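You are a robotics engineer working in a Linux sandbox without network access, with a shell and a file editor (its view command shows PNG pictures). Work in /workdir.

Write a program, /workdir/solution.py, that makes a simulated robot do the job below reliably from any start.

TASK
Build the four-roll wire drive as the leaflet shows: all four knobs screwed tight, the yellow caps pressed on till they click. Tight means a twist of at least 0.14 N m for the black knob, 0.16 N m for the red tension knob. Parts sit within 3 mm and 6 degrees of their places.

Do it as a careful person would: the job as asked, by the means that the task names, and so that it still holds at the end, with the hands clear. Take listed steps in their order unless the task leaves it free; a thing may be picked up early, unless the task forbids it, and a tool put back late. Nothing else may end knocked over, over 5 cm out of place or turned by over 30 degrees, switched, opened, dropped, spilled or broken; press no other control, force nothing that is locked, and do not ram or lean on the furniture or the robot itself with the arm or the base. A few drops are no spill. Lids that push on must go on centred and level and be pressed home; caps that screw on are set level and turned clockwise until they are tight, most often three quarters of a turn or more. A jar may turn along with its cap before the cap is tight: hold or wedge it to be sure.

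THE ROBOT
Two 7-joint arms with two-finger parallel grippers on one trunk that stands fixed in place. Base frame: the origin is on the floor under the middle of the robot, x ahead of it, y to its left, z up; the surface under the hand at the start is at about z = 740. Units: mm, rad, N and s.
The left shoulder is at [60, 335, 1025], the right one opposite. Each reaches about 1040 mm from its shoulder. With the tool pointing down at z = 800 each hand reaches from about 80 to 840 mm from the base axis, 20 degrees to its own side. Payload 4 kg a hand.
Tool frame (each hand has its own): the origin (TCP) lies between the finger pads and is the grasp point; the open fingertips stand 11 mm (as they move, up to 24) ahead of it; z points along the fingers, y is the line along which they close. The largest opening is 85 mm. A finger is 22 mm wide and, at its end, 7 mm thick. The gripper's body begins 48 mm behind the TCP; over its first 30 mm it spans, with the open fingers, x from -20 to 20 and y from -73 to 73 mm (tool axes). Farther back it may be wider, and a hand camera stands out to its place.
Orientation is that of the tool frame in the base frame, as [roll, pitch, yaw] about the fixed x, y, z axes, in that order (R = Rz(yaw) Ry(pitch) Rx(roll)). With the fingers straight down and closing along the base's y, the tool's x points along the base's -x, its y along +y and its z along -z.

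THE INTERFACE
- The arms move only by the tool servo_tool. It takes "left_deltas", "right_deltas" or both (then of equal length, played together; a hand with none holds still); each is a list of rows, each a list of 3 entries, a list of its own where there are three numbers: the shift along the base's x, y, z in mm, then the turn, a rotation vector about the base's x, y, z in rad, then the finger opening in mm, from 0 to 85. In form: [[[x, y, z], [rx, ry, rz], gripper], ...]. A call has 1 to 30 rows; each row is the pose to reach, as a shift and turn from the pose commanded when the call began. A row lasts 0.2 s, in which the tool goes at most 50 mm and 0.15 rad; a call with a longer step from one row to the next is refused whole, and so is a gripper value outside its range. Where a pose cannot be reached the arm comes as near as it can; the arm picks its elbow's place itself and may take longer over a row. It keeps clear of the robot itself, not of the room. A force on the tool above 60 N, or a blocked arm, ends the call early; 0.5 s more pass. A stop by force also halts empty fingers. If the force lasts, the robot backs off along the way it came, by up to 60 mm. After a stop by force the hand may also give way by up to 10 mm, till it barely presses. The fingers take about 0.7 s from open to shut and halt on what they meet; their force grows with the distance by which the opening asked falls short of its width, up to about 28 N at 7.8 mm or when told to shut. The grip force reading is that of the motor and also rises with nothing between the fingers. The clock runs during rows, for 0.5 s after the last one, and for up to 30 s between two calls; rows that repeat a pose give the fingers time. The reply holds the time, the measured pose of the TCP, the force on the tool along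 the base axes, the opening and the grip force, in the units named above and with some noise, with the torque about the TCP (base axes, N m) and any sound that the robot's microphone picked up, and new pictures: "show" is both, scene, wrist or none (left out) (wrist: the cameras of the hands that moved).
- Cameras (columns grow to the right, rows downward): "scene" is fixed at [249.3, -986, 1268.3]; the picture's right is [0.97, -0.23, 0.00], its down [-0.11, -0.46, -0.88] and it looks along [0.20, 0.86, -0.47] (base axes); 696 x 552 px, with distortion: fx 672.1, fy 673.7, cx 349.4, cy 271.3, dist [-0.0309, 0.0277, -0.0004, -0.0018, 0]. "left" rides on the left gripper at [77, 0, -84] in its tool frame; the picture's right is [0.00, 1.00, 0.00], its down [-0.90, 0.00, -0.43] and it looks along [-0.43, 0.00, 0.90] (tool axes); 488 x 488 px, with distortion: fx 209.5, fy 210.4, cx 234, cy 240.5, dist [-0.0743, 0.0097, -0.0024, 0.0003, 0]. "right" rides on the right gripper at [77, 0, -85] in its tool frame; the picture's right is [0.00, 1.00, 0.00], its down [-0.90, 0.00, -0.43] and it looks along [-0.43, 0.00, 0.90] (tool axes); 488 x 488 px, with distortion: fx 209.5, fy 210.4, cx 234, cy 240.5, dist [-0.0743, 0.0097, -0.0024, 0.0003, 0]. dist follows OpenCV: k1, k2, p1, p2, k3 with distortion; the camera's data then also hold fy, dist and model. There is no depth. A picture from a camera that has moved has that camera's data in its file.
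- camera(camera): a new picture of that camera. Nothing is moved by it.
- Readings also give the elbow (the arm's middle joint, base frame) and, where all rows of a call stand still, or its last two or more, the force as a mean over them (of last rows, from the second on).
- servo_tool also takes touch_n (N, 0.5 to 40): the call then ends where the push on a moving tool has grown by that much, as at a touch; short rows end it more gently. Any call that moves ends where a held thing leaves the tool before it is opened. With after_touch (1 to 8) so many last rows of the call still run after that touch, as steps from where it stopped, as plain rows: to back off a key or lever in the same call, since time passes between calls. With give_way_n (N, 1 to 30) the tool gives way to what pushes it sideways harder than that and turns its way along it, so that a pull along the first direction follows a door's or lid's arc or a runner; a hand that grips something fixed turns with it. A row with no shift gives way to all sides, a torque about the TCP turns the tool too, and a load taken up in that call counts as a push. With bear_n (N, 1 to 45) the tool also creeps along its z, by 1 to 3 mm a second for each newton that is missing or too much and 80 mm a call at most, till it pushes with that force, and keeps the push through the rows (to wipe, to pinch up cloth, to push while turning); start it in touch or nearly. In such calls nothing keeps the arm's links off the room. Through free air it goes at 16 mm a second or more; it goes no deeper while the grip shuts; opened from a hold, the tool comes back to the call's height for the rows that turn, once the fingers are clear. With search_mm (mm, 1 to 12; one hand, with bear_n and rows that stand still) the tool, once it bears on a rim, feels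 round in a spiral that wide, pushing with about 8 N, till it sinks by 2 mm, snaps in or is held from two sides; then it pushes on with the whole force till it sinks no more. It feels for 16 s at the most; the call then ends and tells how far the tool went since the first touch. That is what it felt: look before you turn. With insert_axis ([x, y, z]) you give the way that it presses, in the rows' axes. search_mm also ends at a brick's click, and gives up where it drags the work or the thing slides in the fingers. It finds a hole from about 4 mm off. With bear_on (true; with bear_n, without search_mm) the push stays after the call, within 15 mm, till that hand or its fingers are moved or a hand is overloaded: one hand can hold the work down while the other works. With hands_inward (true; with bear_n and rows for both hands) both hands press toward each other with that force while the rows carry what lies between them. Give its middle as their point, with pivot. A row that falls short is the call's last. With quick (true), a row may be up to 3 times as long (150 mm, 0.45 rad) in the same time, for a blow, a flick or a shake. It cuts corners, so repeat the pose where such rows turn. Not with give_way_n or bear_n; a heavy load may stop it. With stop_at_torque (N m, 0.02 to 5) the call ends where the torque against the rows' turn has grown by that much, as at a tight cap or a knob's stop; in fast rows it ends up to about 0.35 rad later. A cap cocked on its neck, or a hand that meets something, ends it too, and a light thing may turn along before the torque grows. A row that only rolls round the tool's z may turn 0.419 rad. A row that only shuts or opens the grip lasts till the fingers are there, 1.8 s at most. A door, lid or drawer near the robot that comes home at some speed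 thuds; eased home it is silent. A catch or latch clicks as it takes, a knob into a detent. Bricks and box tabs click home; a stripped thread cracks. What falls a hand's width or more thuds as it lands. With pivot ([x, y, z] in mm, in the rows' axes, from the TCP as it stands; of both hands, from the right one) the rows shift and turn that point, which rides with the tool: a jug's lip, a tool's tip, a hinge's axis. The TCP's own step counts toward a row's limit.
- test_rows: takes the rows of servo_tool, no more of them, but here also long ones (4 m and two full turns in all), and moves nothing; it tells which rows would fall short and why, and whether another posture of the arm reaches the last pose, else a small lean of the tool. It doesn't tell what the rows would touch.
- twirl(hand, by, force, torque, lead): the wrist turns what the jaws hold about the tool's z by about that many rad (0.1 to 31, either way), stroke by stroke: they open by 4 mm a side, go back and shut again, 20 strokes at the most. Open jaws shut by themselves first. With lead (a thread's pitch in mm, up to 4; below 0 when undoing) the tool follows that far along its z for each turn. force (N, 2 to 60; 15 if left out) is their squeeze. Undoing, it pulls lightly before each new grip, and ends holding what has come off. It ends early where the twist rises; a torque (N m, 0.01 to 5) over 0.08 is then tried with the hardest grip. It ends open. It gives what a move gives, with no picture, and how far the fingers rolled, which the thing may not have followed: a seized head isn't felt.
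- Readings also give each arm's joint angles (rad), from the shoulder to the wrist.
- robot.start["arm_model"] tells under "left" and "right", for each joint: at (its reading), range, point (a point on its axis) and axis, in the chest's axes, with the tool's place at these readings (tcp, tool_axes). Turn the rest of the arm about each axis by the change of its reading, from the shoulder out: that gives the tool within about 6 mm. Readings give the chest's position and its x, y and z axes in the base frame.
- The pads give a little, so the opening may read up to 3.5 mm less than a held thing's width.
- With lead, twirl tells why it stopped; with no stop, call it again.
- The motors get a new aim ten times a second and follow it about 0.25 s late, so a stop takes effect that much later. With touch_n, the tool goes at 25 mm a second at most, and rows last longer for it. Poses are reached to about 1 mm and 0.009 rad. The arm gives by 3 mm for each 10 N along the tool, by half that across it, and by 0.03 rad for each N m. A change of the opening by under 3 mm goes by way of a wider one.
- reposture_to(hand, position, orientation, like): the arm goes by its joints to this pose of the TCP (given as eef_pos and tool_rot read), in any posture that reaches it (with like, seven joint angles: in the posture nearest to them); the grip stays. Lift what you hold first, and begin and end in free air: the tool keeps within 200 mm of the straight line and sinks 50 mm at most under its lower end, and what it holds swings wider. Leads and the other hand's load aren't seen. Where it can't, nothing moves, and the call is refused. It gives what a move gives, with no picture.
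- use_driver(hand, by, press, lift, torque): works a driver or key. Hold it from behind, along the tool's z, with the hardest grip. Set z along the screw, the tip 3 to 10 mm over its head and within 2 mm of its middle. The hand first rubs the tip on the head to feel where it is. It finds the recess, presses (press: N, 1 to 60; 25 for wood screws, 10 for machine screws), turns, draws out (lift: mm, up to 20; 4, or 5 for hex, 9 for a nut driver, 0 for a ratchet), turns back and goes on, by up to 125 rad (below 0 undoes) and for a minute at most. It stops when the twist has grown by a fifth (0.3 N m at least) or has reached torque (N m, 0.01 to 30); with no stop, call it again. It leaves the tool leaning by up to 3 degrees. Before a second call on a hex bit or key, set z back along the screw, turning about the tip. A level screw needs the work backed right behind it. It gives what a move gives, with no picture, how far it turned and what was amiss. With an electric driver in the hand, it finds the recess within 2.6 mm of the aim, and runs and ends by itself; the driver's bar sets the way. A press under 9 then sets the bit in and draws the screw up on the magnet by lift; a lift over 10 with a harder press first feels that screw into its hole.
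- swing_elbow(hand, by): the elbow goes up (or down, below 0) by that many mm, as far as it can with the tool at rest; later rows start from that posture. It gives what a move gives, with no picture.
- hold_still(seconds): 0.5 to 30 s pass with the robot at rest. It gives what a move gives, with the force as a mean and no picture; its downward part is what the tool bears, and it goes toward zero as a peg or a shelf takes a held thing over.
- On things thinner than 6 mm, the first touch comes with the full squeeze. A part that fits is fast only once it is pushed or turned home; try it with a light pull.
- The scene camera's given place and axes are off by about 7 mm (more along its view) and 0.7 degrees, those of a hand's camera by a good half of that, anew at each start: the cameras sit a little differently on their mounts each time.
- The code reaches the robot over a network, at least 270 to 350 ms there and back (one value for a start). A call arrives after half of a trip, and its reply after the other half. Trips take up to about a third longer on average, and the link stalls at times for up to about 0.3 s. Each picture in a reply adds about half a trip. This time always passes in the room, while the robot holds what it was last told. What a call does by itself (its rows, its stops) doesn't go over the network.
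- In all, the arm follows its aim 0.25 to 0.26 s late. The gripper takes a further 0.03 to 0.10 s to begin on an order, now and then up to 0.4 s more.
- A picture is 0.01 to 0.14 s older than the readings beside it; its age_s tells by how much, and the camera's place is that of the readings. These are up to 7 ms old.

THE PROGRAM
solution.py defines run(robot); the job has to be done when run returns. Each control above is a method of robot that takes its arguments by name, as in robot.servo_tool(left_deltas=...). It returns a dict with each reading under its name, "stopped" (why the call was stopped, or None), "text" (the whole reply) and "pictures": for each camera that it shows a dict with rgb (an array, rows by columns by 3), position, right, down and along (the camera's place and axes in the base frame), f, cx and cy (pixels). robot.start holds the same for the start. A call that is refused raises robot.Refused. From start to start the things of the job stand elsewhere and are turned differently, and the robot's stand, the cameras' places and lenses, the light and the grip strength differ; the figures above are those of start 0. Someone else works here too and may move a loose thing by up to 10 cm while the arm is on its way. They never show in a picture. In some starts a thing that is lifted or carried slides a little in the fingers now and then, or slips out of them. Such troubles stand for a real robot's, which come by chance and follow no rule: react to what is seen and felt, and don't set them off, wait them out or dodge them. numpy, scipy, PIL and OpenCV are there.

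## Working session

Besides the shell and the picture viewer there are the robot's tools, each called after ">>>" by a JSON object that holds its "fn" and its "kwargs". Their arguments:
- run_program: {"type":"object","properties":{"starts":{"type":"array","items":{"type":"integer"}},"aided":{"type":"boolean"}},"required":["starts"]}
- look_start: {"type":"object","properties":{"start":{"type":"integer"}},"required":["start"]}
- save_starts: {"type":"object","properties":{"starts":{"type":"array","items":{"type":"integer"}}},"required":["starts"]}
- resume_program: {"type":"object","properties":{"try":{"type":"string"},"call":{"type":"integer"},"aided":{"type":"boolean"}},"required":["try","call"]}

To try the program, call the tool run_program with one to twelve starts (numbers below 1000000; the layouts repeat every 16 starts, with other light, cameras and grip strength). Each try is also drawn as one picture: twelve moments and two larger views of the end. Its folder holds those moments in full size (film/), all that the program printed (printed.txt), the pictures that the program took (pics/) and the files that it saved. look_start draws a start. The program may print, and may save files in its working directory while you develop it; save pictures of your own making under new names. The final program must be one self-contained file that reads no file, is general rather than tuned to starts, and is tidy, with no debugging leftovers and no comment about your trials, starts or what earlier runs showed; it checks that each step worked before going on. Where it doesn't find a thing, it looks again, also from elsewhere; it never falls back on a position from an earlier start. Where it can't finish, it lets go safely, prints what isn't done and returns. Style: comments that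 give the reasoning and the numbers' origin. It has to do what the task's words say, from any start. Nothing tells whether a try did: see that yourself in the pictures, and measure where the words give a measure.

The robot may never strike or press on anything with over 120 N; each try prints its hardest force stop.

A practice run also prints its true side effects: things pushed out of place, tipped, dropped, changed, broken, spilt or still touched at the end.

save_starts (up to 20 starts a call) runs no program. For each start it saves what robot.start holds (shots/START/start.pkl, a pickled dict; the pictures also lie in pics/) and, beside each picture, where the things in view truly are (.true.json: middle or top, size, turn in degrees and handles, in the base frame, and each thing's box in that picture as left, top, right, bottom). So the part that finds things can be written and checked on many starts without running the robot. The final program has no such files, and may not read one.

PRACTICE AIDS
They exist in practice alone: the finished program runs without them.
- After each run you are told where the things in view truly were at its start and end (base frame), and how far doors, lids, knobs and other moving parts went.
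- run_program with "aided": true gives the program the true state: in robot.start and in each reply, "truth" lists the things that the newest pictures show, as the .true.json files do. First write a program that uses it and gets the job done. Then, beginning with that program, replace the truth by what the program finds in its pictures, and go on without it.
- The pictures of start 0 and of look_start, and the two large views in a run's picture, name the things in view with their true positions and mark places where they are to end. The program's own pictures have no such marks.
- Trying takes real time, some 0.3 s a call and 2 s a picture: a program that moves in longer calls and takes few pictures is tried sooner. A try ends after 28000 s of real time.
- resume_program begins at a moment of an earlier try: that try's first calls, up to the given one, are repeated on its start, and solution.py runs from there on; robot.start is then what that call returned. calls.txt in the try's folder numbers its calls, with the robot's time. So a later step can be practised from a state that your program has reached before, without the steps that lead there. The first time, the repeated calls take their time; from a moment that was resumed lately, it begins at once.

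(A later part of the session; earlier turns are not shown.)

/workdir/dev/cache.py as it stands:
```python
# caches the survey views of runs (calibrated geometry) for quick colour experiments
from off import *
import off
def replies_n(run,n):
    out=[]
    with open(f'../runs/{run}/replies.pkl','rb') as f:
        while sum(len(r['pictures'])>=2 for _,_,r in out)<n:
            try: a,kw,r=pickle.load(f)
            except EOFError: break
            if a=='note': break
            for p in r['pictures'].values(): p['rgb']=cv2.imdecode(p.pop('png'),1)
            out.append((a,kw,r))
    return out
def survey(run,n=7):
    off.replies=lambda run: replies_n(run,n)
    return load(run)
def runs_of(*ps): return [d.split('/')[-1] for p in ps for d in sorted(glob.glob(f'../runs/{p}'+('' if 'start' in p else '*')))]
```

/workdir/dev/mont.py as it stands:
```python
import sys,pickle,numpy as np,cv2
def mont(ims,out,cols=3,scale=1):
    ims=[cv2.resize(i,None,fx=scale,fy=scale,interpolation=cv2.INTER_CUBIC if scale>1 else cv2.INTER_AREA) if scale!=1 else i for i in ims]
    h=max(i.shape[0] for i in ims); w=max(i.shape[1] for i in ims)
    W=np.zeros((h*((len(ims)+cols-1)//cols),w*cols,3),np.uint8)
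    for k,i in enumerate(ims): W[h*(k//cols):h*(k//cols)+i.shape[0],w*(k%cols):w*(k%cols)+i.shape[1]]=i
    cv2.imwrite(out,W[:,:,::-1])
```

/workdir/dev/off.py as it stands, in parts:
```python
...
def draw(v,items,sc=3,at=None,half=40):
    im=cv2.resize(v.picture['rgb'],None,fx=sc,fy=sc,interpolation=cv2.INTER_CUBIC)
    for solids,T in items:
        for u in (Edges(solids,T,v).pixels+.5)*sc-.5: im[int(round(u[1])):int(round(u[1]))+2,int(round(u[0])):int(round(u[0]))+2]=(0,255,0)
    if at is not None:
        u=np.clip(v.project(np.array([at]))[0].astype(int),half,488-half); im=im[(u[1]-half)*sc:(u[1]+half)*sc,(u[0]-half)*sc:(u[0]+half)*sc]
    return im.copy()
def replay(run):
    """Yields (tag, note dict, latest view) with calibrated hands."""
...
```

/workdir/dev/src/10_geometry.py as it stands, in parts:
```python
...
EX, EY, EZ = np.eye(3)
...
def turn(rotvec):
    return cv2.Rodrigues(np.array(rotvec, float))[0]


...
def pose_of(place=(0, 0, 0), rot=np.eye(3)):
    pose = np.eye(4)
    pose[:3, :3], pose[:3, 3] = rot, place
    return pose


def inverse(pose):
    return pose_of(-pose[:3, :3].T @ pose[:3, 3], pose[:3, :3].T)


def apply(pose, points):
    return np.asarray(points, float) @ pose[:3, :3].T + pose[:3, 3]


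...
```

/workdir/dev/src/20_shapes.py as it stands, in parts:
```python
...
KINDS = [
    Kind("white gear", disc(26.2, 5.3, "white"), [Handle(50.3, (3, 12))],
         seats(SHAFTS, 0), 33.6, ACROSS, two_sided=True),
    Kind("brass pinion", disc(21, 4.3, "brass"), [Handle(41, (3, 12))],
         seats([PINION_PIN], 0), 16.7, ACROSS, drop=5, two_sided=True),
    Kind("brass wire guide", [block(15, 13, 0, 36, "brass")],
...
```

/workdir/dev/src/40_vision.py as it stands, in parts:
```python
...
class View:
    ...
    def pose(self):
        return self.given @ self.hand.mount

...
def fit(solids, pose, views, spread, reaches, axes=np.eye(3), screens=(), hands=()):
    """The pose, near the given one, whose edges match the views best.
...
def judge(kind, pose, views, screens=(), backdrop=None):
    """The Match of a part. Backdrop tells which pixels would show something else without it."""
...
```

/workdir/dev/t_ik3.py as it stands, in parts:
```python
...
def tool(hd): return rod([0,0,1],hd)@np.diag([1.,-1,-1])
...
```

```bash
cd /workdir/dev; python3 sm.py 024 | cut -c1-190
```

```text
== 024_start2100
  9 50.5s white gear | DROPS [1, 2, 7, 11, 13]
  22 88.9s white gear | DROP lean 0 [([-10.0, 46.0, 6.0], 0), ([-77.0, 42.0, -44.0], 0)]
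  22 88.9s white gear | SETBACK harness drop
  32 157.3s white gear | SIDESTEP [-14. 0. -0.]
  34 163.4s white gear | held [0.07 -0.17 -0.01 0.43] [0.93 -1.66 0. 0.51] SLID TRUE gear d=[-1.3 -0.8 -1.5] tilt 0 yaw 21.0
  46 196.2s brass pinion | DROP lean 0 [([-4.0, 140.0, -32.0], 44)]
  46 196.2s brass pinion | SETBACK harness drop
  56 267.4s brass pinion | review 0.80 0.29 TRUE pinion d=[-1. 1.8 3.3] tilt 44 yaw 82.0
  56 267.4s brass pinion | SETBACK it is no longer where it was seen
  67 338.9s brass pinion | SIDESTEP [0. 8.4 -0. ]
  93 406.7s white wire guide | placed rise inf 0.93 0.29 TRUE guide d=[-1.3 0.5 0.2] tilt 0 yaw 90.0
  96 415.7s white wire guide | PRESS 0.2
  127 519.5s grooved drive roll | DROP knock2 [([2.0, 1.0, 16.0], 54), ([10.0, -81.0, 18.0], 0), ([10.0, 83.0, 18.0], 0)]
  127 519.5s grooved drive roll | SETBACK harness knock
  129 531.1s grooved drive roll | TOPPLED white wire guide inf 0.7640011295689222 0.28758946439924954 TRUE guide d=[-9.2 0.4 -1.8] tilt 54 yaw 91.0
  133 547.2s grooved drive roll | STRAY white wire guide [587. 39.4 815.4] 2.2 353 TRUE guide d=[0. 0.6 0.6] tilt 54 yaw 91.0
  138 594.4s grooved drive roll | PINCH 39.34054720426392 28.3
  143 608.6s white wire guide | review 0.91 0.21 TRUE guide d=[-6. 4.2 -12.7] tilt 90 yaw 58.0
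  143 608.6s white wire guide | SETBACK it is no longer where it was seen
  179 756.8s black pressure roll | held [0.09 0.11 0.02 0.47] [-1.62 2.2 -0. 0.56] SLID TRUE roll d=[1.3 0.6 2.1] tilt 1 yaw -98.0
  190 785.1s black pressure roll | DROP onto 0 [([-50.0, -451.0, -54.0], 180)]
  190 785.1s black pressure roll | SETBACK harness drop
  221 909.5s yellow axle cap | DROP topple 34 []
  221 909.5s yellow axle cap | SETBACK harness drop
  234 969.1s yellow axle cap | held [-0.03 0.01 -0.01 0.64] [0.14 -0.06 -0.12 0.8 ] SLID
  254 1029.4s black knob | Traceback (most recent call last):
  254 1029.4s black knob |  if n > max(self.todo, default=-1) and n > getattr(self, 'last', -1): raise TimeoutError('all recovered')
  254 1029.4s black knob | TimeoutError: all recovered
  END 254 1029.4s/2104
== 024_start2101
  10 50.0s white gear | DROPS [0, 2, 7, 10, 11, 12, 13]
  14 67.9s white gear | DROP flat 6 [([88.0, -89.0, -44.0], 0)]
  14 67.9s white gear | SETBACK harness drop
  24 131.7s white gear | SIDESTEP [2.3 0. -0. ]
  33 160.8s white gear | held [0.28 -0.12 0.01 0.47] [1.57 -1.59 0.03 0.59] SLID TRUE gear d=[0.2 -2.1 -1.3] tilt 0 yaw 88.0
  44 193.7s brass pinion | DROP lean 0 [([49.0, 142.0, -44.0], 0)]
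  44 193.7s brass pinion | SETBACK harness drop
  56 267.0s brass pinion | SIDESTEP [0. 7.6 -0. ]
  96 377.6s pressure arm | DROP lean 0 [([119.0, -74.0, -33.0], 0)]
  96 377.6s pressure arm | SETBACK harness drop
  106 449.7s pressure arm | SIDESTEP [1.4 0. 0. ]
  132 526.6s black pressure roll | DROP lean 0 [([45.0, 141.0, -44.0], 0)]
  132 526.6s black pressure roll | SETBACK harness drop
  142 587.3s black pressure roll | SIDESTEP [0. 8.7 -0. ]
  148 616.3s black pressure roll | left 9.1
  154 633.7s black pressure roll | DROP knock [([10.0, -0.0, 18.0], 0), ([17.0, 82.0, 17.0], 45), ([10.0, -81.0, 18.0], 0)]
  154 633.7s black pressure roll | SETBACK harness knock
  156 645.5s black pressure roll | TOPPLED brass wire guide inf 0.5376099261875651 0.31593732311258554 TRUE guide d=[6.5 -0. -0.9] tilt 45 yaw -90.0
  160 661.9s black pressure roll | STRAY brass wire guide [452.7 72.1 816.9] 2.38 582 TRUE guide d=[-0.7 -0.1 0.1] tilt 45 yaw -90.0
  181 761.0s black pressure roll | DROP onto 0 [([31.0, 45.0, 18.0], 0), ([-96.0, 38.0, -36.0], 27)]
  181 761.0s black pressure roll | SETBACK harness drop
  190 800.1s black pressure roll | stock 17 ['yellow axle cap']
  194 831.8s black pressure roll | stock 17 ['yellow axle cap']
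  195 854.1s black pressure roll | seen [339. 28.5 755.9] 0.0 score 0.91 0.32 TRUE roll d=[0. -0.5 8.1] tilt 27 yaw 131.0
  199 864.2s black pressure roll | held [1.13 0.03 0. 0.19] [0.25 1.5 -0. 0.24] TRUE roll d=[-0.3 -0.6 8.4] tilt 28 yaw 113.0
  199 864.2s black pressure roll | SETBACK it sits askew in the fingers
  200 867.7s black pressure roll | held [1.76 0.04 -0. 0.25] [-0.69 1.69 0.02 0.21] TRUE roll d=[-0.4 -1.2 8.9] tilt 28 yaw 138.0
  236 1024.8s black knob | Traceback (most recent call last):
  236 1024.8s black knob |  if n > max(self.todo, default=-1) and n > getattr(self, 'last', -1): raise TimeoutError('all recovered')
  236 1024.8s black knob | TimeoutError: all recovered
  END 236 1024.8s/2337
== 024_start2102
  11 63.4s white gear | DROPS [0, 5, 8, 11, 13]
  14 78.1s white gear | DROP flat 24 [([-89.0, 95.0, -44.0], 0)]
  14 78.1s white gear | SETBACK harness drop
  24 144.6s white gear | SIDESTEP [-2.2 -0. -0. ]
  32 166.1s white gear | SETBACK the fingers did not close on it as they should
  76 333.8s white wire guide | DROP channel 12 [([150.0, -81.0, -48.0], 90)]
  76 333.8s white wire guide | SETBACK harness drop
  88 410.3s white wire guide | PINCH 35.94326065264216 12.8
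  89 413.8s white wire guide | held [0.2 0. -0. 0.11] [0.15 0.06 -0.04 0.13] TRUE guide d=[3.4 -4.8 0.3] tilt 90 yaw -166.0
  91 418.8s white wire guide | down [505.6 -199.4 762.2] 1.57 TRUE guide d=[3.4 -4.6 -0.2] tilt 90 yaw -26.0
  117 540.6s white wire guide | placed rise -2.4 0.94 0.44 TRUE guide d=[-0.6 -1.1 -0.1] tilt 180 yaw -90.0
  138 609.6s grooved drive roll | DROP lean 3 [([-3.0, 140.0, -44.0], 0)]
  138 609.6s grooved drive roll | SETBACK harness drop
  147 674.3s grooved drive roll | review 0.36 0.92 TRUE roll d=[-0.1 -0.9 -0.1] tilt 0 yaw 49.0
  147 674.3s grooved drive roll | SETBACK it is no longer where it was seen
  157 743.1s grooved drive roll | SIDESTEP [-0. 7.4 -0. ]
  159 747.6s grooved drive roll | held [-0.13 0.05 -0. 0.6 ] [-1.88 1.87 -0.04 0.69] SLID TRUE roll d=[-0.2 0.1 1.3] tilt 0 yaw 49.0
  167 771.1s grooved drive roll | DROP knock2 [([2.0, -0.0, 15.0], 124), ([10.0, -83.0, 18.0], 0), ([10.0, 81.0, 18.0], 0)]
  167 771.1s grooved drive roll | SETBACK harness knock
  193 881.1s black pressure roll | DROP onto 0 [([110.0, -406.0, -48.0], 17)]
  193 881.1s black pressure roll | SETBACK harness drop
  196 895.0s black pressure roll | TOPPLED white wire guide inf 0.7190804540059843 0.25983229323043444 TRUE guide d=[-8.5 -0.9 -3.1] tilt 124 yaw -90.0
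  200 911.4s black pressure roll | STRAY white wire guide [437.8 -8.7 815.2] 2.19 385 TRUE guide d=[-0.8 -1.3 -0.2] tilt 124 yaw -90.0
  203 953.1s black pressure roll | PINCH 37.21420122524396 0.4
  203 953.1s black pressure roll | SETBACK the fingers did not close on it as they should
  212 992.6s white wire guide | STRAY white wire guide [437.7 -8.8 815.4] 1.02 397 TRUE guide d=[-0.7 -0.2 -0.4] tilt 121 yaw -90.0
  215 1034.3s white wire guide | SETBACK stopped in row 1 (left hand): the held thing left the tool
  222 1064.4s white wire guide | STRAY white wire guide [437.9 -9.4 814.9] 0.97 426 TRUE guide d=[-0.9 -0.6 0.1] tilt 123 yaw -90.0
  225 1106.4s white wire guide | SETBACK stopped in row 1 (left hand): the held thing left the tool
  233 1139.8s white wire guide | STRAY white wire guide [437.9 -9. 815.3] 0.99 464 TRUE guide d=[-0.9 -1. -0.3] tilt 122 yaw -90.0
  236 1181.5s white wire guide | PINCH 37.43597424552338 0.3
  236 1181.5s white wire guide | SETBACK the fingers did not close on it as they should
  244 1215.9s white wire guide | STRAY white wire guide [438.1 -9.1 815.2] 0.98 453 TRUE guide d=[-1.1 -0.9 -0.2] tilt 123 yaw -90.0
  247 1256.8s white wire guide | PINCH 24.418897347561188 23.9
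  248 1260.1s white wire guide | held [-1.3 0.04 -0.04 0.61] [-2.3 2.27 -0.09 0.85] SLID TRUE guide d=[2.1 -0.7 1.6] tilt 124 yaw -89.0
  END 264 1314.6s/2688
== 024_start2103
  9 49.1s white gear | DROPS [0, 2, 3, 6, 11]
  12 59.8s white gear | DROP onto 0 [([-81.0, -375.0, -36.0], 21)]
  12 59.8s white gear | SETBACK harness drop
  30 148.0s white gear | seen [353. -334.8 755.7] 0.0 score 0.92 0.33 TRUE gear d=[1. -0.2 8.3] tilt 21 yaw -61.0
  33 157.1s white gear | held [-1.31 0.01 0.01 0.25] [-0.29 -0.62 0.03 0.21] TRUE gear d=[0.5 2.9 8.5] tilt 21 yaw -16.0
  33 157.1s white gear | SETBACK it sits askew in the fingers
  34 160.8s white gear | held [-0.44 0.04 0.05 0.21] [-0.1 -0.28 0.09 0.21] TRUE gear d=[0.8 0.7 8. ] tilt 21 yaw -63.0
  57 269.3s brass pinion | DROP onto 0 [([-185.0, -170.0, -36.0], 24)]
  57 269.3s brass pinion | SETBACK harness drop
  82 368.8s brass wire guide | DROP topple 37 [([45.0, 167.0, -43.0], 90)]
  82 368.8s brass wire guide | SETBACK harness drop
  142 594.6s grooved drive roll | held [-0.12 0.1 0.01 0.52] [-1.71 2.36 -0. 0.65] SLID TRUE roll d=[0.9 -2.3 0.6] tilt 0 yaw -119.0
  177 693.4s black pressure roll | DROP knock [([10.0, -0.0, 18.0], 0), ([17.0, 82.0, 18.0], 35), ([10.0, -82.0, 18.0], 0)]
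  177 693.4s black pressure roll | SETBACK harness knock
  197 790.0s black pressure roll | DROP flat 25 [([1.0, -145.0, -44.0], 0)]
  197 790.0s black pressure roll | SETBACK harness drop
  200 803.8s black pressure roll | TOPPLED brass wire guide inf 0.5231747060624066 0.3580480182355613 TRUE guide d=[7.5 0.2 0.3] tilt 35 yaw 90.0
  204 820.1s black pressure roll | STRAY brass wire guide [452.1 121.5 817.3] 0.57 534 TRUE guide d=[-0.1 0.5 0.7] tilt 35 yaw 90.0
  215 880.1s black pressure roll | SIDESTEP [-0. -4.2 0. ]
  220 892.3s black pressure roll | placed rise 2.2 0.91 0.57 TRUE roll d=[-0.1 0.5 0.3] tilt 0 yaw -129.0
  223 904.6s yellow axle cap | Traceback (most recent call last):
  223 904.6s yellow axle cap |  if n > max(self.todo, default=-1) and n > getattr(self, 'last', -1): raise TimeoutError('all recovered')
  223 904.6s yellow axle cap | TimeoutError: all recovered
  END 223 904.6s/1912
== 024_start2105
  9 53.6s white gear | DROPS [0, 2, 6, 8, 10, 11]
  13 66.1s white gear | DROP lean 2 [([40.0, 145.0, -44.0], 0)]
  13 66.1s white gear | SETBACK harness drop
  24 138.3s white gear | SIDESTEP [-0. 9.5 -0. ]
  43 197.5s brass pinion | DROP lean 0 [([-72.0, -70.0, -44.0], 0)]
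  43 197.5s brass pinion | SETBACK harness drop
  53 265.8s brass pinion | SIDESTEP [-12.9 -0. -0. ]
  104 414.5s grooved drive roll | DROP knock2 [([2.0, -0.0, 16.0], 58), ([10.0, 82.0, 18.0], 0), ([10.0, -82.0, 18.0], 0)]
  104 414.5s grooved drive roll | SETBACK harness knock
  106 426.0s grooved drive roll | TOPPLED white wire guide inf 0.7917185746179369 0.2196385807893567 TRUE guide d=[-8.1 0.4 -2.1] tilt 58 yaw -88.0
  110 442.4s grooved drive roll | STRAY white wire guide [536.9 -8.4 815.9] 1.0 398 TRUE guide d=[0.1 -0.6 0.1] tilt 58 yaw -88.0
  114 488.5s grooved drive roll | held [-0.53 0.01 0.03 0.5 ] [-0.25 -0.65 0.12 0.74] SLID TRUE guide d=[0.5 -1. -1. ] tilt 1 yaw 0.0
  130 537.5s grooved drive roll | DROP lean 0 [([27.0, 142.0, -44.0], 0)]
  130 537.5s grooved drive roll | SETBACK harness drop
  139 577.0s grooved drive roll | STRAY grooved drive roll [560.5 134.1 757.8] 0.6 452 TRUE roll d=[0.5 -1.1 -1.8] tilt 0 yaw -120.0
  143 615.6s grooved drive roll | SIDESTEP [-0. 7.1 -0. ]
  145 620.2s grooved drive roll | held [0.51 0.15 0.07 0.54] [-0.34 1.61 0.08 0.67] SLID TRUE roll d=[0.7 0.8 0.8] tilt 4 yaw -120.0
  161 664.1s black pressure roll | DROP onto 0 [([-14.0, 248.0, -44.0], 0)]
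  161 664.1s black pressure roll | SETBACK harness drop
  169 723.2s black pressure roll | review 0.81 0.28 TRUE roll d=[ 4.1 4.8 -14.5] tilt 0 yaw 15.0
  169 723.2s black pressure roll | SETBACK it is no longer where it was seen
  190 821.8s black pressure roll | DROP onto 0 [([-191.0, 70.0, -40.0], 12)]
  190 821.8s black pressure roll | SETBACK harness drop
  206 899.0s yellow axle cap | review 0.31 0.19
  206 899.0s yellow axle cap | SETBACK it is no longer where it was seen
  216 959.2s yellow axle cap | Traceback (most recent call last):
  216 959.2s yellow axle cap |  if n > max(self.todo, default=-1) and n > getattr(self, 'last', -1): raise TimeoutError('all recovered')
  216 959.2s yellow axle cap | TimeoutError: all recovered
  END 216 959.2s/2007
== 024_start2106
  9 58.6s white gear | review 0.01 0.08
  9 58.6s white gear | SETBACK it is no longer where it was seen
  21 129.0s white gear | DROPS [1, 5, 6, 8, 11]
  32 163.8s white gear | DROP lean 3 [([-42.0, -148.0, -44.0], 0)]
  32 163.8s white gear | SETBACK harness drop
  45 243.8s white gear | SIDESTEP [-0. -6.5 0. ]
  68 308.2s brass wire guide | SETBACK stopped in row 13 (right hand): the held thing left the tool
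  78 350.2s brass wire guide | STRAY brass wire guide [382.6 -25.4 806.2] 1.57 701 TRUE guide d=[0.4 0.4 -0.2] tilt 90 yaw -131.0
  103 458.7s white wire guide | DROP flat 30 [([-74.0, 49.0, -32.0], 0)]
  103 458.7s white wire guide | SETBACK harness drop
  112 499.9s white wire guide | STRAY white wire guide [361. 86.7 768.1] 0.02 462 TRUE guide d=[-0. 1.3 -0.1] tilt 0 yaw 5.0
  115 534.6s white wire guide | SIDESTEP [-3.2 0. 0. ]
  127 569.0s pressure arm | DROP flat 36 [([-8.0, -136.0, -33.0], 0)]
  127 569.0s pressure arm | SETBACK harness drop
  139 649.9s pressure arm | SIDESTEP [-0. -2.2 0. ]
  157 705.4s pressure arm | SETBACK stopped in row 10 (left hand): the held thing left the tool
  181 824.1s grooved drive roll | DROP onto 0 [([-24.0, -225.0, -44.0], 0)]
  181 824.1s grooved drive roll | SETBACK harness drop
  192 887.7s grooved drive roll | held [-0.26 0.08 0.03 0.54] [-0.74 1.35 -0.07 0.62] SLID TRUE roll d=[-0.2 2.1 1.3] tilt 0 yaw -23.0
  207 929.7s black pressure roll | DROP shove [([10.0, -2.0, 18.0], 0), ([10.0, 80.0, 18.0], 0), ([10.0, -84.0, 18.0], 180)]
  211 941.7s black pressure roll | TRACK [0.6 -3.4] 0.48 0.58
  220 971.9s black pressure roll | DROP lean 3 [([-14.0, -143.0, -44.0], 0)]
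  220 971.9s black pressure roll | SETBACK harness drop
  229 1033.3s black pressure roll | review 0.31 0.93 TRUE roll d=[0.2 1.4 0.1] tilt 0 yaw -46.0
  229 1033.3s black pressure roll | SETBACK it is no longer where it was seen
  239 1091.0s black pressure roll | SIDESTEP [0. -8. 0.]
  247 1111.9s yellow axle cap | Traceback (most recent call last):
  247 1111.9s yellow axle cap |  if n > max(self.todo, default=-1) and n > getattr(self, 'last', -1): raise TimeoutError('all recovered')
  247 1111.9s yellow axle cap | TimeoutError: all recovered
  END 247 1111.9s/2286
== 024_start2107
  11 58.4s white gear | DROPS [1, 7, 8, 9, 10, 11, 12]
  28 107.3s white gear | DROP onto 0 [([-10.0, 45.0, 6.0], 0), ([-86.0, 7.0, -36.0], 19)]
  28 107.3s white gear | SETBACK harness drop
  35 136.8s white gear | stock 17 ['yellow axle cap']
  42 209.9s white gear | SIDESTEP [-5.8 -0. -0. ]
  82 320.1s pressure arm | DROP shove [([10.0, 1.0, 18.0], 0), ([10.0, -81.0, 18.0], 0), ([10.0, 83.0, 18.0], 0)]
  98 371.8s pressure arm | DROP lean 0 [([31.0, 59.0, 17.0], 0), ([-3.0, 177.0, -33.0], 0)]
  98 371.8s pressure arm | SETBACK harness drop
  108 413.4s pressure arm | STRAY pressure arm [515.6 -20.2 816.8] 0.03 133 TRUE guide d=[-20.6 -7.8 1.2] tilt 0 yaw 90.0
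  111 454.4s pressure arm | SETBACK the fingers did not close on it as they should
  122 529.5s pressure arm | SIDESTEP [0. 8.4 -0. ]
  134 565.3s grooved drive roll | DROP lean 0 [([33.0, 140.0, -44.0], 0)]
  134 565.3s grooved drive roll | SETBACK harness drop
  144 625.8s grooved drive roll | SIDESTEP [0. 9.4 -0. ]
  156 660.8s grooved drive roll | DROP lean 0 [([25.0, -140.0, -44.0], 0)]
  156 660.8s grooved drive roll | SETBACK harness drop
  168 726.9s grooved drive roll | SIDESTEP [-0. -8.6 0. ]
  170 731.4s grooved drive roll | held [-0.4 0.16 0.05 0.53] [-1.93 2.09 0.05 0.72] SLID TRUE roll d=[0. -0.8 2. ] tilt 3 yaw 14.0
  179 763.5s black pressure roll | DROP lean 2 [([-15.0, 141.0, -44.0], 0)]
  179 763.5s black pressure roll | SETBACK harness drop
  188 820.8s black pressure roll | review 0.35 0.94 TRUE roll d=[-0.3 0. 0.3] tilt 0 yaw -24.0
  188 820.8s black pressure roll | SETBACK it is no longer where it was seen
  198 880.1s black pressure roll | SIDESTEP [0. 7. 0.]
  209 915.4s black pressure roll | DROP lean 0 [([37.0, -138.0, -32.0], 46)]
  209 915.4s black pressure roll | SETBACK harness drop
  216 945.3s black pressure roll | STRAY black pressure roll [522.7 -247.6 767.6] 0.83 314 TRUE roll d=[-0.7 -0.4 0.4] tilt 46 yaw 174.0
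  219 975.0s black pressure roll | SIDESTEP [0. -9.5 -0. ]
  231 1009.8s yellow axle cap | DROP topple 34 []
  231 1009.8s yellow axle cap | SETBACK harness drop
  250 1095.4s yellow axle cap | Traceback (most recent call last):
  250 1095.4s yellow axle cap |  if n > max(self.todo, default=-1) and n > getattr(self, 'last', -1): raise TimeoutError('all recovered')
  250 1095.4s yellow axle cap | TimeoutError: all recovered
  END 250 1095.4s/2227
== 024_start2108
  9 47.0s white gear | DROPS [3, 6, 11, 13]
  14 62.6s white gear | review 0.00 0.06
  14 62.6s white gear | SETBACK it is no longer where it was seen
  42 172.8s brass wire guide | DROP channel 5 [([148.0, -99.0, -53.0], 90)]
  42 172.8s brass wire guide | SETBACK harness drop
  52 235.0s brass wire guide | PINCH 37.66417703962438 37.2
  59 256.9s brass wire guide | SETBACK stopped in row 7 (left hand): the held thing left the tool
  69 320.0s brass wire guide | seen [554.6 144.6 757.3] 1.57 score 0.77 0.75 TRUE guide d=[-2.6 -0.6 -0.3] tilt 90 yaw -143.0
  101 411.6s pressure arm | DROP lean 0 [([12.0, 173.0, -7.0], 30)]
  101 411.6s pressure arm | SETBACK harness drop
  109 444.8s pressure arm | STRAY pressure arm [547.2 111.8 792.4] 0.52 1296 TRUE arm d=[-0.2 1.2 0.6] tilt 30 yaw 93.0
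  114 494.3s pressure arm | held [-1.49 0.27 0.04 0.48] [-1.68 -0.11 -0.06 0.53] TRUE arm d=[-0.5 -1.1 -3.1] tilt 0 yaw -90.0
  119 504.9s pressure arm | placed rise 3.3 0.98 0.54 TRUE arm d=[0.2 -0.6 0.2] tilt 0 yaw -90.0
  122 515.1s pressure arm | PRESS 0.2
  154 621.7s black pressure roll | left 7.5
  157 638.3s black pressure roll | placed rise inf 0.76 0.16 TRUE roll d=[-7.9 -9.9 6.2] tilt 20 yaw -79.0
  160 646.2s black pressure roll | PRESS 8.6
  161 647.8s black pressure roll | SETBACK it is not down on its seat
  168 677.5s black pressure roll | STRAY black pressure roll [560.5 -25.5 823.7] 0.34 633 TRUE roll d=[-0.5 0.5 0.3] tilt 19 yaw -79.0
  177 726.1s black pressure roll | placed rise inf 0.81 0.16 TRUE roll d=[-1.5 -6.6 0.2] tilt 0 yaw -8.0
  180 733.7s black pressure roll | PRESS -0.1
  183 746.5s black pressure roll | SETBACK it is not seen on its seat
  191 777.0s black pressure roll | STRAY black pressure roll [563.9 -22.7 817.4] 0.01 856 TRUE roll d=[0.1 0.7 0.6] tilt 0 yaw -8.0
  194 804.5s black pressure roll | SETBACK the fingers met something on their way down
  201 834.6s black pressure roll | STRAY black pressure roll [563.6 -22.8 817.4] 0.0 568 TRUE roll d=[0.4 0.8 0.6] tilt 0 yaw -8.0
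  204 862.1s black pressure roll | SETBACK the fingers met something on their way down
  211 891.5s black pressure roll | STRAY black pressure roll [564.1 -22.8 817.5] 0.01 511 TRUE roll d=[-0.1 0.8 0.5] tilt 0 yaw -8.0
  220 943.9s black pressure roll | left 7.8
  223 963.0s black pressure roll | placed rise inf 0.84 0.17 TRUE roll d=[-1.1 -7.9 0.2] tilt 0 yaw 144.0
  226 970.7s black pressure roll | PRESS 0.4
  229 983.6s black pressure roll | TOPPLED white wire guide inf 0.8219288860036147 0.2659934217265994 TRUE guide d=[-3.7 0.3 1.2] tilt 12 yaw 90.0
  229 983.6s black pressure roll | SETBACK it is not seen on its seat
  237 1014.0s white wire guide | STRAY black pressure roll [564.8 -23.5 817.5] 0.01 566 TRUE roll d=[0.2 0.5 0.5] tilt 0 yaw 144.0
  237 1014.0s white wire guide | STRAY white wire guide [542.5 -60.1 818.6] 0.21 255 TRUE guide d=[-0.5 0.1 0.4] tilt 12 yaw 90.0
  259 1109.9s black pressure roll | left 7.7
  262 1122.6s black pressure roll | placed rise inf 0.80 0.18 TRUE roll d=[-9.3 -4. 7.2] tilt 23 yaw -121.0
  265 1130.6s black pressure roll | PRESS 7.3
  266 1132.2s black pressure roll | SETBACK it is not down on its seat
  END 268 1139.4s/2663
```

```bash
cd /workdir/dev; cat off.py t_x.py t_stray.py ed.py; ls ../runs/024*2108
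```

```text
import glob,pickle,sys,time,types,os
os.chdir('/workdir/dev')
exec(compile(''.join(open(f).read() for f in sorted(glob.glob('src/*.py'))),'SOL','exec'))
open('SOL','w').write(''.join(open(f).read() for f in sorted(glob.glob('src/*.py'))))
from mont import mont
np.set_printoptions(suppress=True,precision=2,linewidth=200)
def replies(run):
    out=[]
    with open(f'../runs/{run}/replies.pkl','rb') as f:
        while True:
            try: n,kw,r=pickle.load(f)
            except (EOFError,pickle.UnpicklingError): return out
            for p in r['pictures'].values(): p['rgb']=cv2.imdecode(p.pop('png'),1)
            out.append((n,kw,r))
def load(run):
    R=replies(run); robot=types.SimpleNamespace(start=R[0][2])
    hands=[Hand(robot,n) for n in ('left','right')]; views=[h.view for h in hands]; truth={}
    for v in views: v.call=0
    for i,(n,kw,r) in enumerate(R):
        for t in r.get('truth',[]): truth[(t['name'],tuple(t['centre']))]=t
        for h in hands:
            if i and h.name in r['pictures']:
                h.take(r,h.aim); h.view.call=i; h.view.truth=r.get('truth'); views.append(h.view)
    return hands,views,list(truth.values())
def draw(v,items,sc=3,at=None,half=40):
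    im=cv2.resize(v.picture['rgb'],None,fx=sc,fy=sc,interpolation=cv2.INTER_CUBIC)
    for solids,T in items:
        for u in (Edges(solids,T,v).pixels+.5)*sc-.5: im[int(round(u[1])):int(round(u[1]))+2,int(round(u[0])):int(round(u[0]))+2]=(0,255,0)
    if at is not None:
        u=np.clip(v.project(np.array([at]))[0].astype(int),half,488-half); im=im[(u[1]-half)*sc:(u[1]+half)*sc,(u[0]-half)*sc:(u[0]+half)*sc]
    return im.copy()
def replay(run):
    """Yields (tag, note dict, latest view) with calibrated hands."""
    R=replies(run); robot=types.SimpleNamespace(start=R[0][2]); hands=[Hand(robot,n) for n in ('left','right')]; views=[]; out=[]; n=0
    for name,kw,r in R[1:]:
        if name=='note':
            if kw=='bench':
                for h,c in zip(hands,r['cams']): h.mount=c[0]; learn_colours(h,r['plate'],[v for v in views if v.hand is h])
            out.append((kw,r,list(views))); continue
        n+=1
        new=[]
        for h in hands:
            if h.name in r['pictures']:
                h.take(r,h.aim); h.view.call=n; h.view.truth=r.get('truth'); new.append(h.view)
        views+=sorted(new,key=lambda v:-v.eye[2] if len(out) else 0)
    return hands,out
from off import *
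ims=[]
def crop(run,call,hand,at,half=60,sc=3):
    R=[r for r in replies(run) if r[0]!='note']
    robot=types.SimpleNamespace(start=R[0][2]); h=Hand(robot,hand); h.take(R[call][2],h.aim)
    return draw(h.view,[],sc,np.array(at,float),half)
if __name__=='__main__':
    for a in eval(sys.argv[1]): ims.append(crop(*a))
    mont(ims,'../pics/a.png',4)
from off import *
from cache import runs_of
def cases(run):
    hands,out=replay(run)
    tag,n,views=out[0]; B=Bench(n['plate'],views[2:])
    order=[(k,s) for k in KINDS for s in k.seats]; placed={}
    for tag,n,v in out:
        if tag=='placed':
            i=min((i for i,(k,s) in enumerate(order) if k is KINDS[n['kind']]),key=lambda i:apart(B.plate@order[i][1],n['pose'])[0]); placed[i]=Part(order[i][0],n['pose'])
        if tag=='search':
            kind=KINDS[n['kind']]; i0=[k for k,s in order].index(kind)
            B.fitted=[placed.get(i) or Part(order[i][0],B.plate@order[i][1]) for i in range(n.get('fitted',max(i0,max(placed,default=-1)+1)))]
            vs=v[-n['count']:]
            if 'parts' in n: B.plate=n['plate']; B.fitted=[Part(KINDS[k],p) for k,p in n['parts']]
            T={tuple(t['centre']):t for x in vs for t in x.truth or [] if t['name']==kind.name and t['centre'][2]>785 and all(p.kind is not kind or norm(p.middle-t['centre'])>4 for p in B.fitted)}
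            B.hands=hands
            yield B,kind,vs,next(iter(T.values()),None)
if __name__=='__main__':
  ims=[]; lim=int(os.environ.get('LIM',2))
  for run in runs_of(*sys.argv[1:]):
    cnt={}
    for B,kind,vs,t in cases(run):
        key=(kind,len(B.fitted)); cnt[key]=cnt.get(key,0)+1
        if cnt[key]>lim or os.environ.get('K','') not in kind.name: continue
        t0=time.time(); p=StraySearch(B,kind,vs).on_plate()
        pk=np.array(np.unravel_index(DEV.votes.argmax(),DEV.votes.shape))*3+(-70,-135,3)
        ok=(p is None)==(t is None) and (p is None or norm(p.middle-t['centre'])<2.5)
        print('  ' if ok else '!!',run[9:],kind.name.split()[0],kind.name.split()[-1],'true',t and (apply(B.to_map,t['centre']).round(),t['tilt']),'peak',pk,DEV.votes.max().round(2),p and ((p.middle-(t['centre'] if t else B.plate[:3,3])).round(1),round(np.degrees(tilt_of(p.pose)))),[(round(r.merit),'%.2f %.2f'%(r.colour,r.edges)) for r in DEV.rivals[:2]],round(time.time()-t0))
        if p and cnt[key]==1:
            seat=B.plate@[s for k in KINDS for s in k.seats][len(B.fitted)]; B.loose=[p]
            try: m=Planner(B,p).plan(p,seat,B.hands,[]); print('      plan',round(m.cost),m.direct,'seat',p.sits_on(seat))
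            except Setback as e: print('      PLAN',e,'seat',p.sits_on(seat))
        if cnt[key]==1 and (not ok or 'ALL' in os.environ):
            at=np.array(t['centre']) if t else apply(B.plate,pk)
            for v in DEV.blind[:4]:
                ims.append(draw(v,[(kind.solids,r.pose) for r in DEV.rivals[:1]],2,at,45))
            for v in DEV.blind[:4]:
                u=np.clip(v.project(np.array([at]))[0].astype(int),45,443); ims.append(cv2.resize(np.dstack([v.layers[SURFACES.index(kind.solids[0].colour)]*v.clear]*3)[u[1]-45:u[1]+45,u[0]-45:u[0]+45],None,fx=2,fy=2))
  if ims: mont(ims[:72],os.environ.get('OUT','../pics/a.png'),8)
def sub(f,a,b):
    import glob
    f=glob.glob(f'/workdir/dev/src/{f}*')[0]
    s=open(f).read(); assert s.count(a)==1,(f,a,s.count(a)); open(f,'w').write(s.replace(a,b))
calls.txt
film
film.png
log.txt
pics
printed.txt
replies.pkl
solution.py
```

```bash
cd /workdir/dev; sed -n '/^  10[0-9] /,/^  125 /p' ../runs/024_start2108/log.txt | cut -c1-230 | head -60; cat cache.py
```

```text
  100 409.4s/817 L 7 {'touch_n': 5} [546.8, 116.8, 801.5] F [0.9, 0.2, 1.3] Tz 0.04 g 18.6 28.0 j [0.1, 1.7, -0.9, 0.8, -1.0]  
  101 411.6s/824 L 6 {'show': 'wrist'} [546.9, 117.0, 841.1] F [0.2, -0.1, 0.0] Tz -0.02 g 25.9 0.0 j [0.2, 1.7, -0.9, 0.9, -1.1]  
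DROP lean 0 [([12.0, 173.0, -7.0], 30)]
SETBACK harness drop
===== pressure arm [565.6  -1.6 799.8]
  102 414.0s/828 L 6 {'show': 'wrist'} [547.6, 116.8, 881.4] F [-0.2, 0.7, 0.3] Tz 0.0 g 34.0 0.1 j [0.2, 1.7, -0.8, 0.9, -1.2]  
  103 421.6s/836 L 30  [513.5, 160.2, 932.3] F [0.9, -0.5, 1.1] Tz 0.0 g 85.4 0.0 j [-0.3, 1.9, 0.3, 0.6, 1.3]  
  103 421.6s/836 R 30  [506.7, -290.0, 944.0] F [-0.1, 0.2, 0.4] Tz -0.03 g 84.8 0.1 j [-0.3, 2.0, 0.2, 0.6, 2.3]  
  104 424.2s/842 L 9 {'show': 'wrist'} [506.7, 170.1, 942.8] F [0.13, 0.21, 0.04] Tz 0.02 g 85.4 0.1 j [-0.4, 1.9, 0.5, 0.7, 1.7]  
  104 424.2s/842 R 9 {'show': 'wrist'} [506.7, -290.1, 943.9] F [0.15, 0.11, 0.47] Tz -0.03 g 84.8 0.0 j [-0.3, 2.0, 0.2, 0.6, 2.3]  
  105 428.7s/851 L 17 {'show': 'wrist'} [534.7, 97.2, 878.5] F [-0.17, -0.54, 0.04] Tz 0.03 g 85.4 0.0 j [-0.5, 1.7, -0.2, 0.7, 1.5]  
  105 428.7s/851 R 17 {'show': 'wrist'} [534.3, -216.9, 879.6] F [-0.33, 0.15, -0.16] Tz -0.01 g 84.8 0.0 j [-0.3, 1.7, -0.4, 0.9, 1.9]  
track [ 0.1 -0. ] -0.05 0.63
  106 435.3s/864 L 20 {'show': 'wrist'} [335.9, 65.9, 975.3] F [-0.18, 0.28, 0.11] Tz -0.02 g 85.4 0.1 j [-0.0, 1.8, 0.0, 1.1, -0.8]  
  106 435.3s/864 R 20 {'show': 'wrist'} [335.5, -233.3, 976.8] F [0.13, 0.03, 0.14] Tz 0.0 g 84.8 0.2 j [0.0, 2.1, 0.0, 1.0, -0.3]  
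  107 438.5s/871 L 10 {'show': 'wrist'} [576.9, 64.9, 975.6] F [0.23, -0.07, 0.0] Tz -0.01 g 85.4 0.0 j [0.0, 1.1, -0.0, 1.4, -0.5]  
  107 438.5s/871 R 10 {'show': 'wrist'} [575.2, -233.4, 975.6] F [0.29, 0.34, 0.08] Tz 0.02 g 84.8 0.1 j [0.1, 1.3, -0.1, 1.3, -0.1]  
  108 441.6s/878 L 10 {'show': 'wrist'} [576.6, 296.9, 975.0] F [0.15, 0.34, -0.22] Tz -0.01 g 85.4 0.0 j [0.1, 1.3, -0.0, 1.2, -0.0]  
  108 441.6s/878 R 10 {'show': 'wrist'} [576.1, -462.2, 974.8] F [-0.18, -0.02, 0.38] Tz -0.05 g 84.9 0.0 j [0.2, 1.3, -0.1, 1.3, 0.3]  
  109 444.8s/884 L 10 {'show': 'wrist'} [335.6, 295.6, 975.5] F [-0.38, 0.09, 0.28] Tz 0.0 g 85.4 0.0 j [0.0, 2.1, -0.0, 1.0, -0.1]  
  109 444.8s/884 R 10 {'show': 'wrist'} [333.9, -463.9, 975.9] F [-0.02, 0.03, 0.14] Tz 0.03 g 85.1 0.0 j [0.2, 2.0, -0.0, 1.0, 0.5]  
STRAY pressure arm [547.2 111.8 792.4] 0.52 1296 TRUE arm d=[-0.2  1.2  0.6] tilt 30 yaw 93.0
stock 18 []
plan left 78 True part [547.2 111.8 792.4] 0.52 to [566.  -2. 827.] [483.54  -0.13  -0.84   0.71  -2.07] [616.08  -0.58  -0.     1.07   2.15]
  110 481.1s/958 L 24 {'show': 'wrist'} [547.6, 118.3, 849.3] F [-0.12, -0.04, -0.23] Tz 0.01 g 30.8 0.0 j [-0.4, 1.7, -0.3, 0.7, 1.6]  
  110 481.1s/958 R 24 {'show': 'wrist'} [258.1, -598.9, 1000.5] F [-0.14, -0.11, -0.16] Tz 0.04 g 85.1 0.1 j [0.4, 1.9, -0.1, 1.1, 1.0]  
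seen [547.1 111.8 792.5] 0.52 score 0.92 0.69 TRUE arm d=[-0.1  1.2  0.5] tilt 30 yaw 93.0
  111 484.6s/962 L 7 {'touch_n': 12} [546.7, 117.2, 801.9] F [-0.2, -0.2, -0.8] Tz 0.0 g 30.8 0.2 j [-0.5, 1.7, -0.3, 0.5, 1.7]  
  112 485.8s/966 L 1  [546.8, 117.3, 802.0] F [0.09, -0.17, 0.18] Tz 0.04 g 18.8 27.9 j [-0.5, 1.7, -0.3, 0.5, 1.7]  
  113 492.7s/981 L 30  [564.2, -0.7, 876.1] F [-0.2, 0.2, 0.3] Tz -0.01 g 18.8 27.8 j [0.7, 1.2, -0.5, 1.3, -1.8]  
  114 494.3s/985 L 4 {'show': 'wrist'} [565.3, -1.6, 861.4] F [-0.8, 1.0, 0.3] Tz 0.0 g 18.8 27.5 j [0.7, 1.2, -0.6, 1.2, -1.8]  
held [-1.49  0.27  0.04  0.48] [-1.68 -0.11 -0.06  0.53]  TRUE arm d=[-0.5 -1.1 -3.1] tilt 0 yaw -90.0
track [0.3 0.2] 0.01 0.67
  115 495.9s/988 L 2  [566.0, 1.3, 855.6] F [1.0, 0.5, -0.9] Tz 0.0 g 18.8 27.6 j [0.7, 1.2, -0.6, 1.2, -1.8]  
  116 498.0s/997 L 7 {'touch_n': 7} [565.9, 2.0, 846.0] F [-1.0, 1.4, 1.4] Tz -0.02 g 18.8 27.5 j [0.6, 1.2, -0.6, 1.2, -1.8] ["stopped in row 6 (left hand): the force on the tool changed by as much as was asked; the commanded pos
  117 499.5s/1003 L 4 {'touch_n': 7} [566.0, 2.4, 845.4] F [-0.9, 1.2, -0.2] Tz -0.03 g 18.8 28.2 j [0.6, 1.2, -0.6, 1.2, -1.8] ["stopped in row 4 (left hand): the force on the tool changed by as much as was asked; the commanded p
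  118 502.6s/1019 L 3 {'bear_n': 9, 'search_mm': 5} [565.4, 1.8, 831.6] F [-0.8, 1.78, 3.48] Tz 0.0 g 18.8 27.9 j [0.6, 1.2, -0.6, 1.1, -1.8] ['the left tool went since the first touch: [-0.7, -0.7, -13.7]', 'stopped in row 3 (lef
left -6.5
  119 504.9s/1029 L 6 {'show': 'wrist'} [565.5, 1.2, 872.4] F [0.4, -0.2, 0.6] Tz -0.03 g 27.2 0.0 j [0.7, 1.2, -0.6, 1.2, -1.8]  
track [0.3 0.2] -0.14 0.6
placed rise 3.3 0.98 0.54 TRUE arm d=[ 0.2 -0.6  0.2] tilt 0 yaw -90.0
  120 509.5s/1034 L 16  [566.1, -14.5, 869.5] F [0.2, 0.2, -0.3] Tz 0.03 g 14.5 0.1 j [0.3, 1.1, -0.3, 1.2, -0.4]  
  121 513.0s/1045 L 13 {'touch_n': 20} [566.4, -15.0, 836.0] F [-4.0, 4.0, 15.5] Tz -0.05 g 14.9 0.6 j [0.3, 1.1, -0.3, 1.1, -0.4]  
  122 515.1s/1059 L 4 {'touch_n': 20} [566.4, -15.0, 836.0] F [-9.9, 6.8, 29.9] Tz -0.02 g 14.6 3.7 j [0.3, 1.1, -0.3, 1.1, -0.4]  
PRESS 0.2
  123 516.5s/1066 L 4  [564.4, -13.7, 845.1] F [-0.1, -0.2, 1.4] Tz 0.0 g 13.9 0.0 j [0.3, 1.1, -0.3, 1.1, -0.4] ['stopped in row 4 (left hand): the held thing left the tool; the commanded pose is now the measured one'] 
  124 522.8s/1079 L 27 {'show': 'wrist'} [506.2, 171.3, 941.7] F [0.23, 0.08, 0.0] Tz 0.01 g 85.5 0.0 j [-0.2, 1.9, 0.4, 0.6, 1.8]  
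  124 522.8s/1079 R 27 {'show': 'wrist'} [505.2, -288.3, 944.2] F [-0.21, 0.37, -0.63] Tz -0.02 g 85.3 0.0 j [-0.2, 2.0, 0.2, 0.6, 2.3]  
  125 527.4s/1087 L 17 {'show': 'wrist'} [535.2, 98.7, 877.1] F [0.24, -0.15, 0.06] Tz 0.03 g 85.5 0.1 j [-0.4, 1.7, -0.3, 0.7, 1.6]  
# caches the survey views of runs (calibrated geometry) for quick colour experiments
from off import *
import off
def replies_n(run,n):
    out=[]
    with open(f'../runs/{run}/replies.pkl','rb') as f:
        while sum(len(r['pictures'])>=2 for _,_,r in out)<n:
            try: a,kw,r=pickle.load(f)
            except EOFError: break
            if a=='note': break
            for p in r['pictures'].values(): p['rgb']=cv2.imdecode(p.pop('png'),1)
            out.append((a,kw,r))
    return out
def survey(run,n=7):
    off.replies=lambda run: replies_n(run,n)
    return load(run)
def runs_of(*ps): return [d.split('/')[-1] for p in ps for d in sorted(glob.glob(f'../runs/{p}'+('' if 'start' in p else '*')))]
```

```bash
cd /workdir/dev; cat > t_end.py <<'E'
from t_stray import *
run='024_start2108'
hands,out=replay(run)
arm=KINDS[4]; FL=pose_of(rot=turn(EZ*np.pi))
ims=[]
for tag,n,v in out:
    if tag=='held' and n['kind']==4:
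        view=v[-1]; pose=view.tool@inverse(n['grip'])
        print('held',view.call,[(round(m.merit),round(m.colour,2),round(m.edges,2)) for m in (judge(arm,fit(arm.solids,p,[view],(3,.2,2,.005,.1,.01),(5,3,2,2),view.tool[:3,:3]),[view]) for p in (pose,pose@FL))])
        ims.append(draw(view,[(arm.solids,pose)],2,apply(pose,arm.middle),110))
    if tag=='placed' and n['kind']==4:
        view=v[-1]; pose=n['pose']
        print('placed',view.call,[(round(m.merit),round(m.colour,2),round(m.edges,2)) for m in (judge(arm,p,[view]) for p in (pose,pose@FL))])
        ims.append(draw(view,[(arm.solids,pose)],2,apply(pose,arm.middle),110))
V=out[-1][2]
for v in V:
    if v.call in (105,110,124,125) and v.hand.name=='left': ims.append(draw(v,[],2,np.array([547,112,792.]) if v.call<120 else np.array([565,0,810.]),110))
mont(ims,'../pics/a.png',4)
E
python3 t_end.py
```

```text
held 114 [(2764, np.float64(0.96), np.float64(0.63)), (2860, np.float64(0.96), np.float64(0.71))]
placed 119 [(2104, np.float64(0.97), np.float64(0.44)), (2144, np.float64(0.97), np.float64(0.47))]
held 129 [(3038, np.float64(0.95), np.float64(0.86)), (2802, np.float64(0.92), np.float64(0.68))]
placed 132 [(2450, np.float64(0.98), np.float64(0.62)), (2352, np.float64(0.98), np.float64(0.53))]
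```

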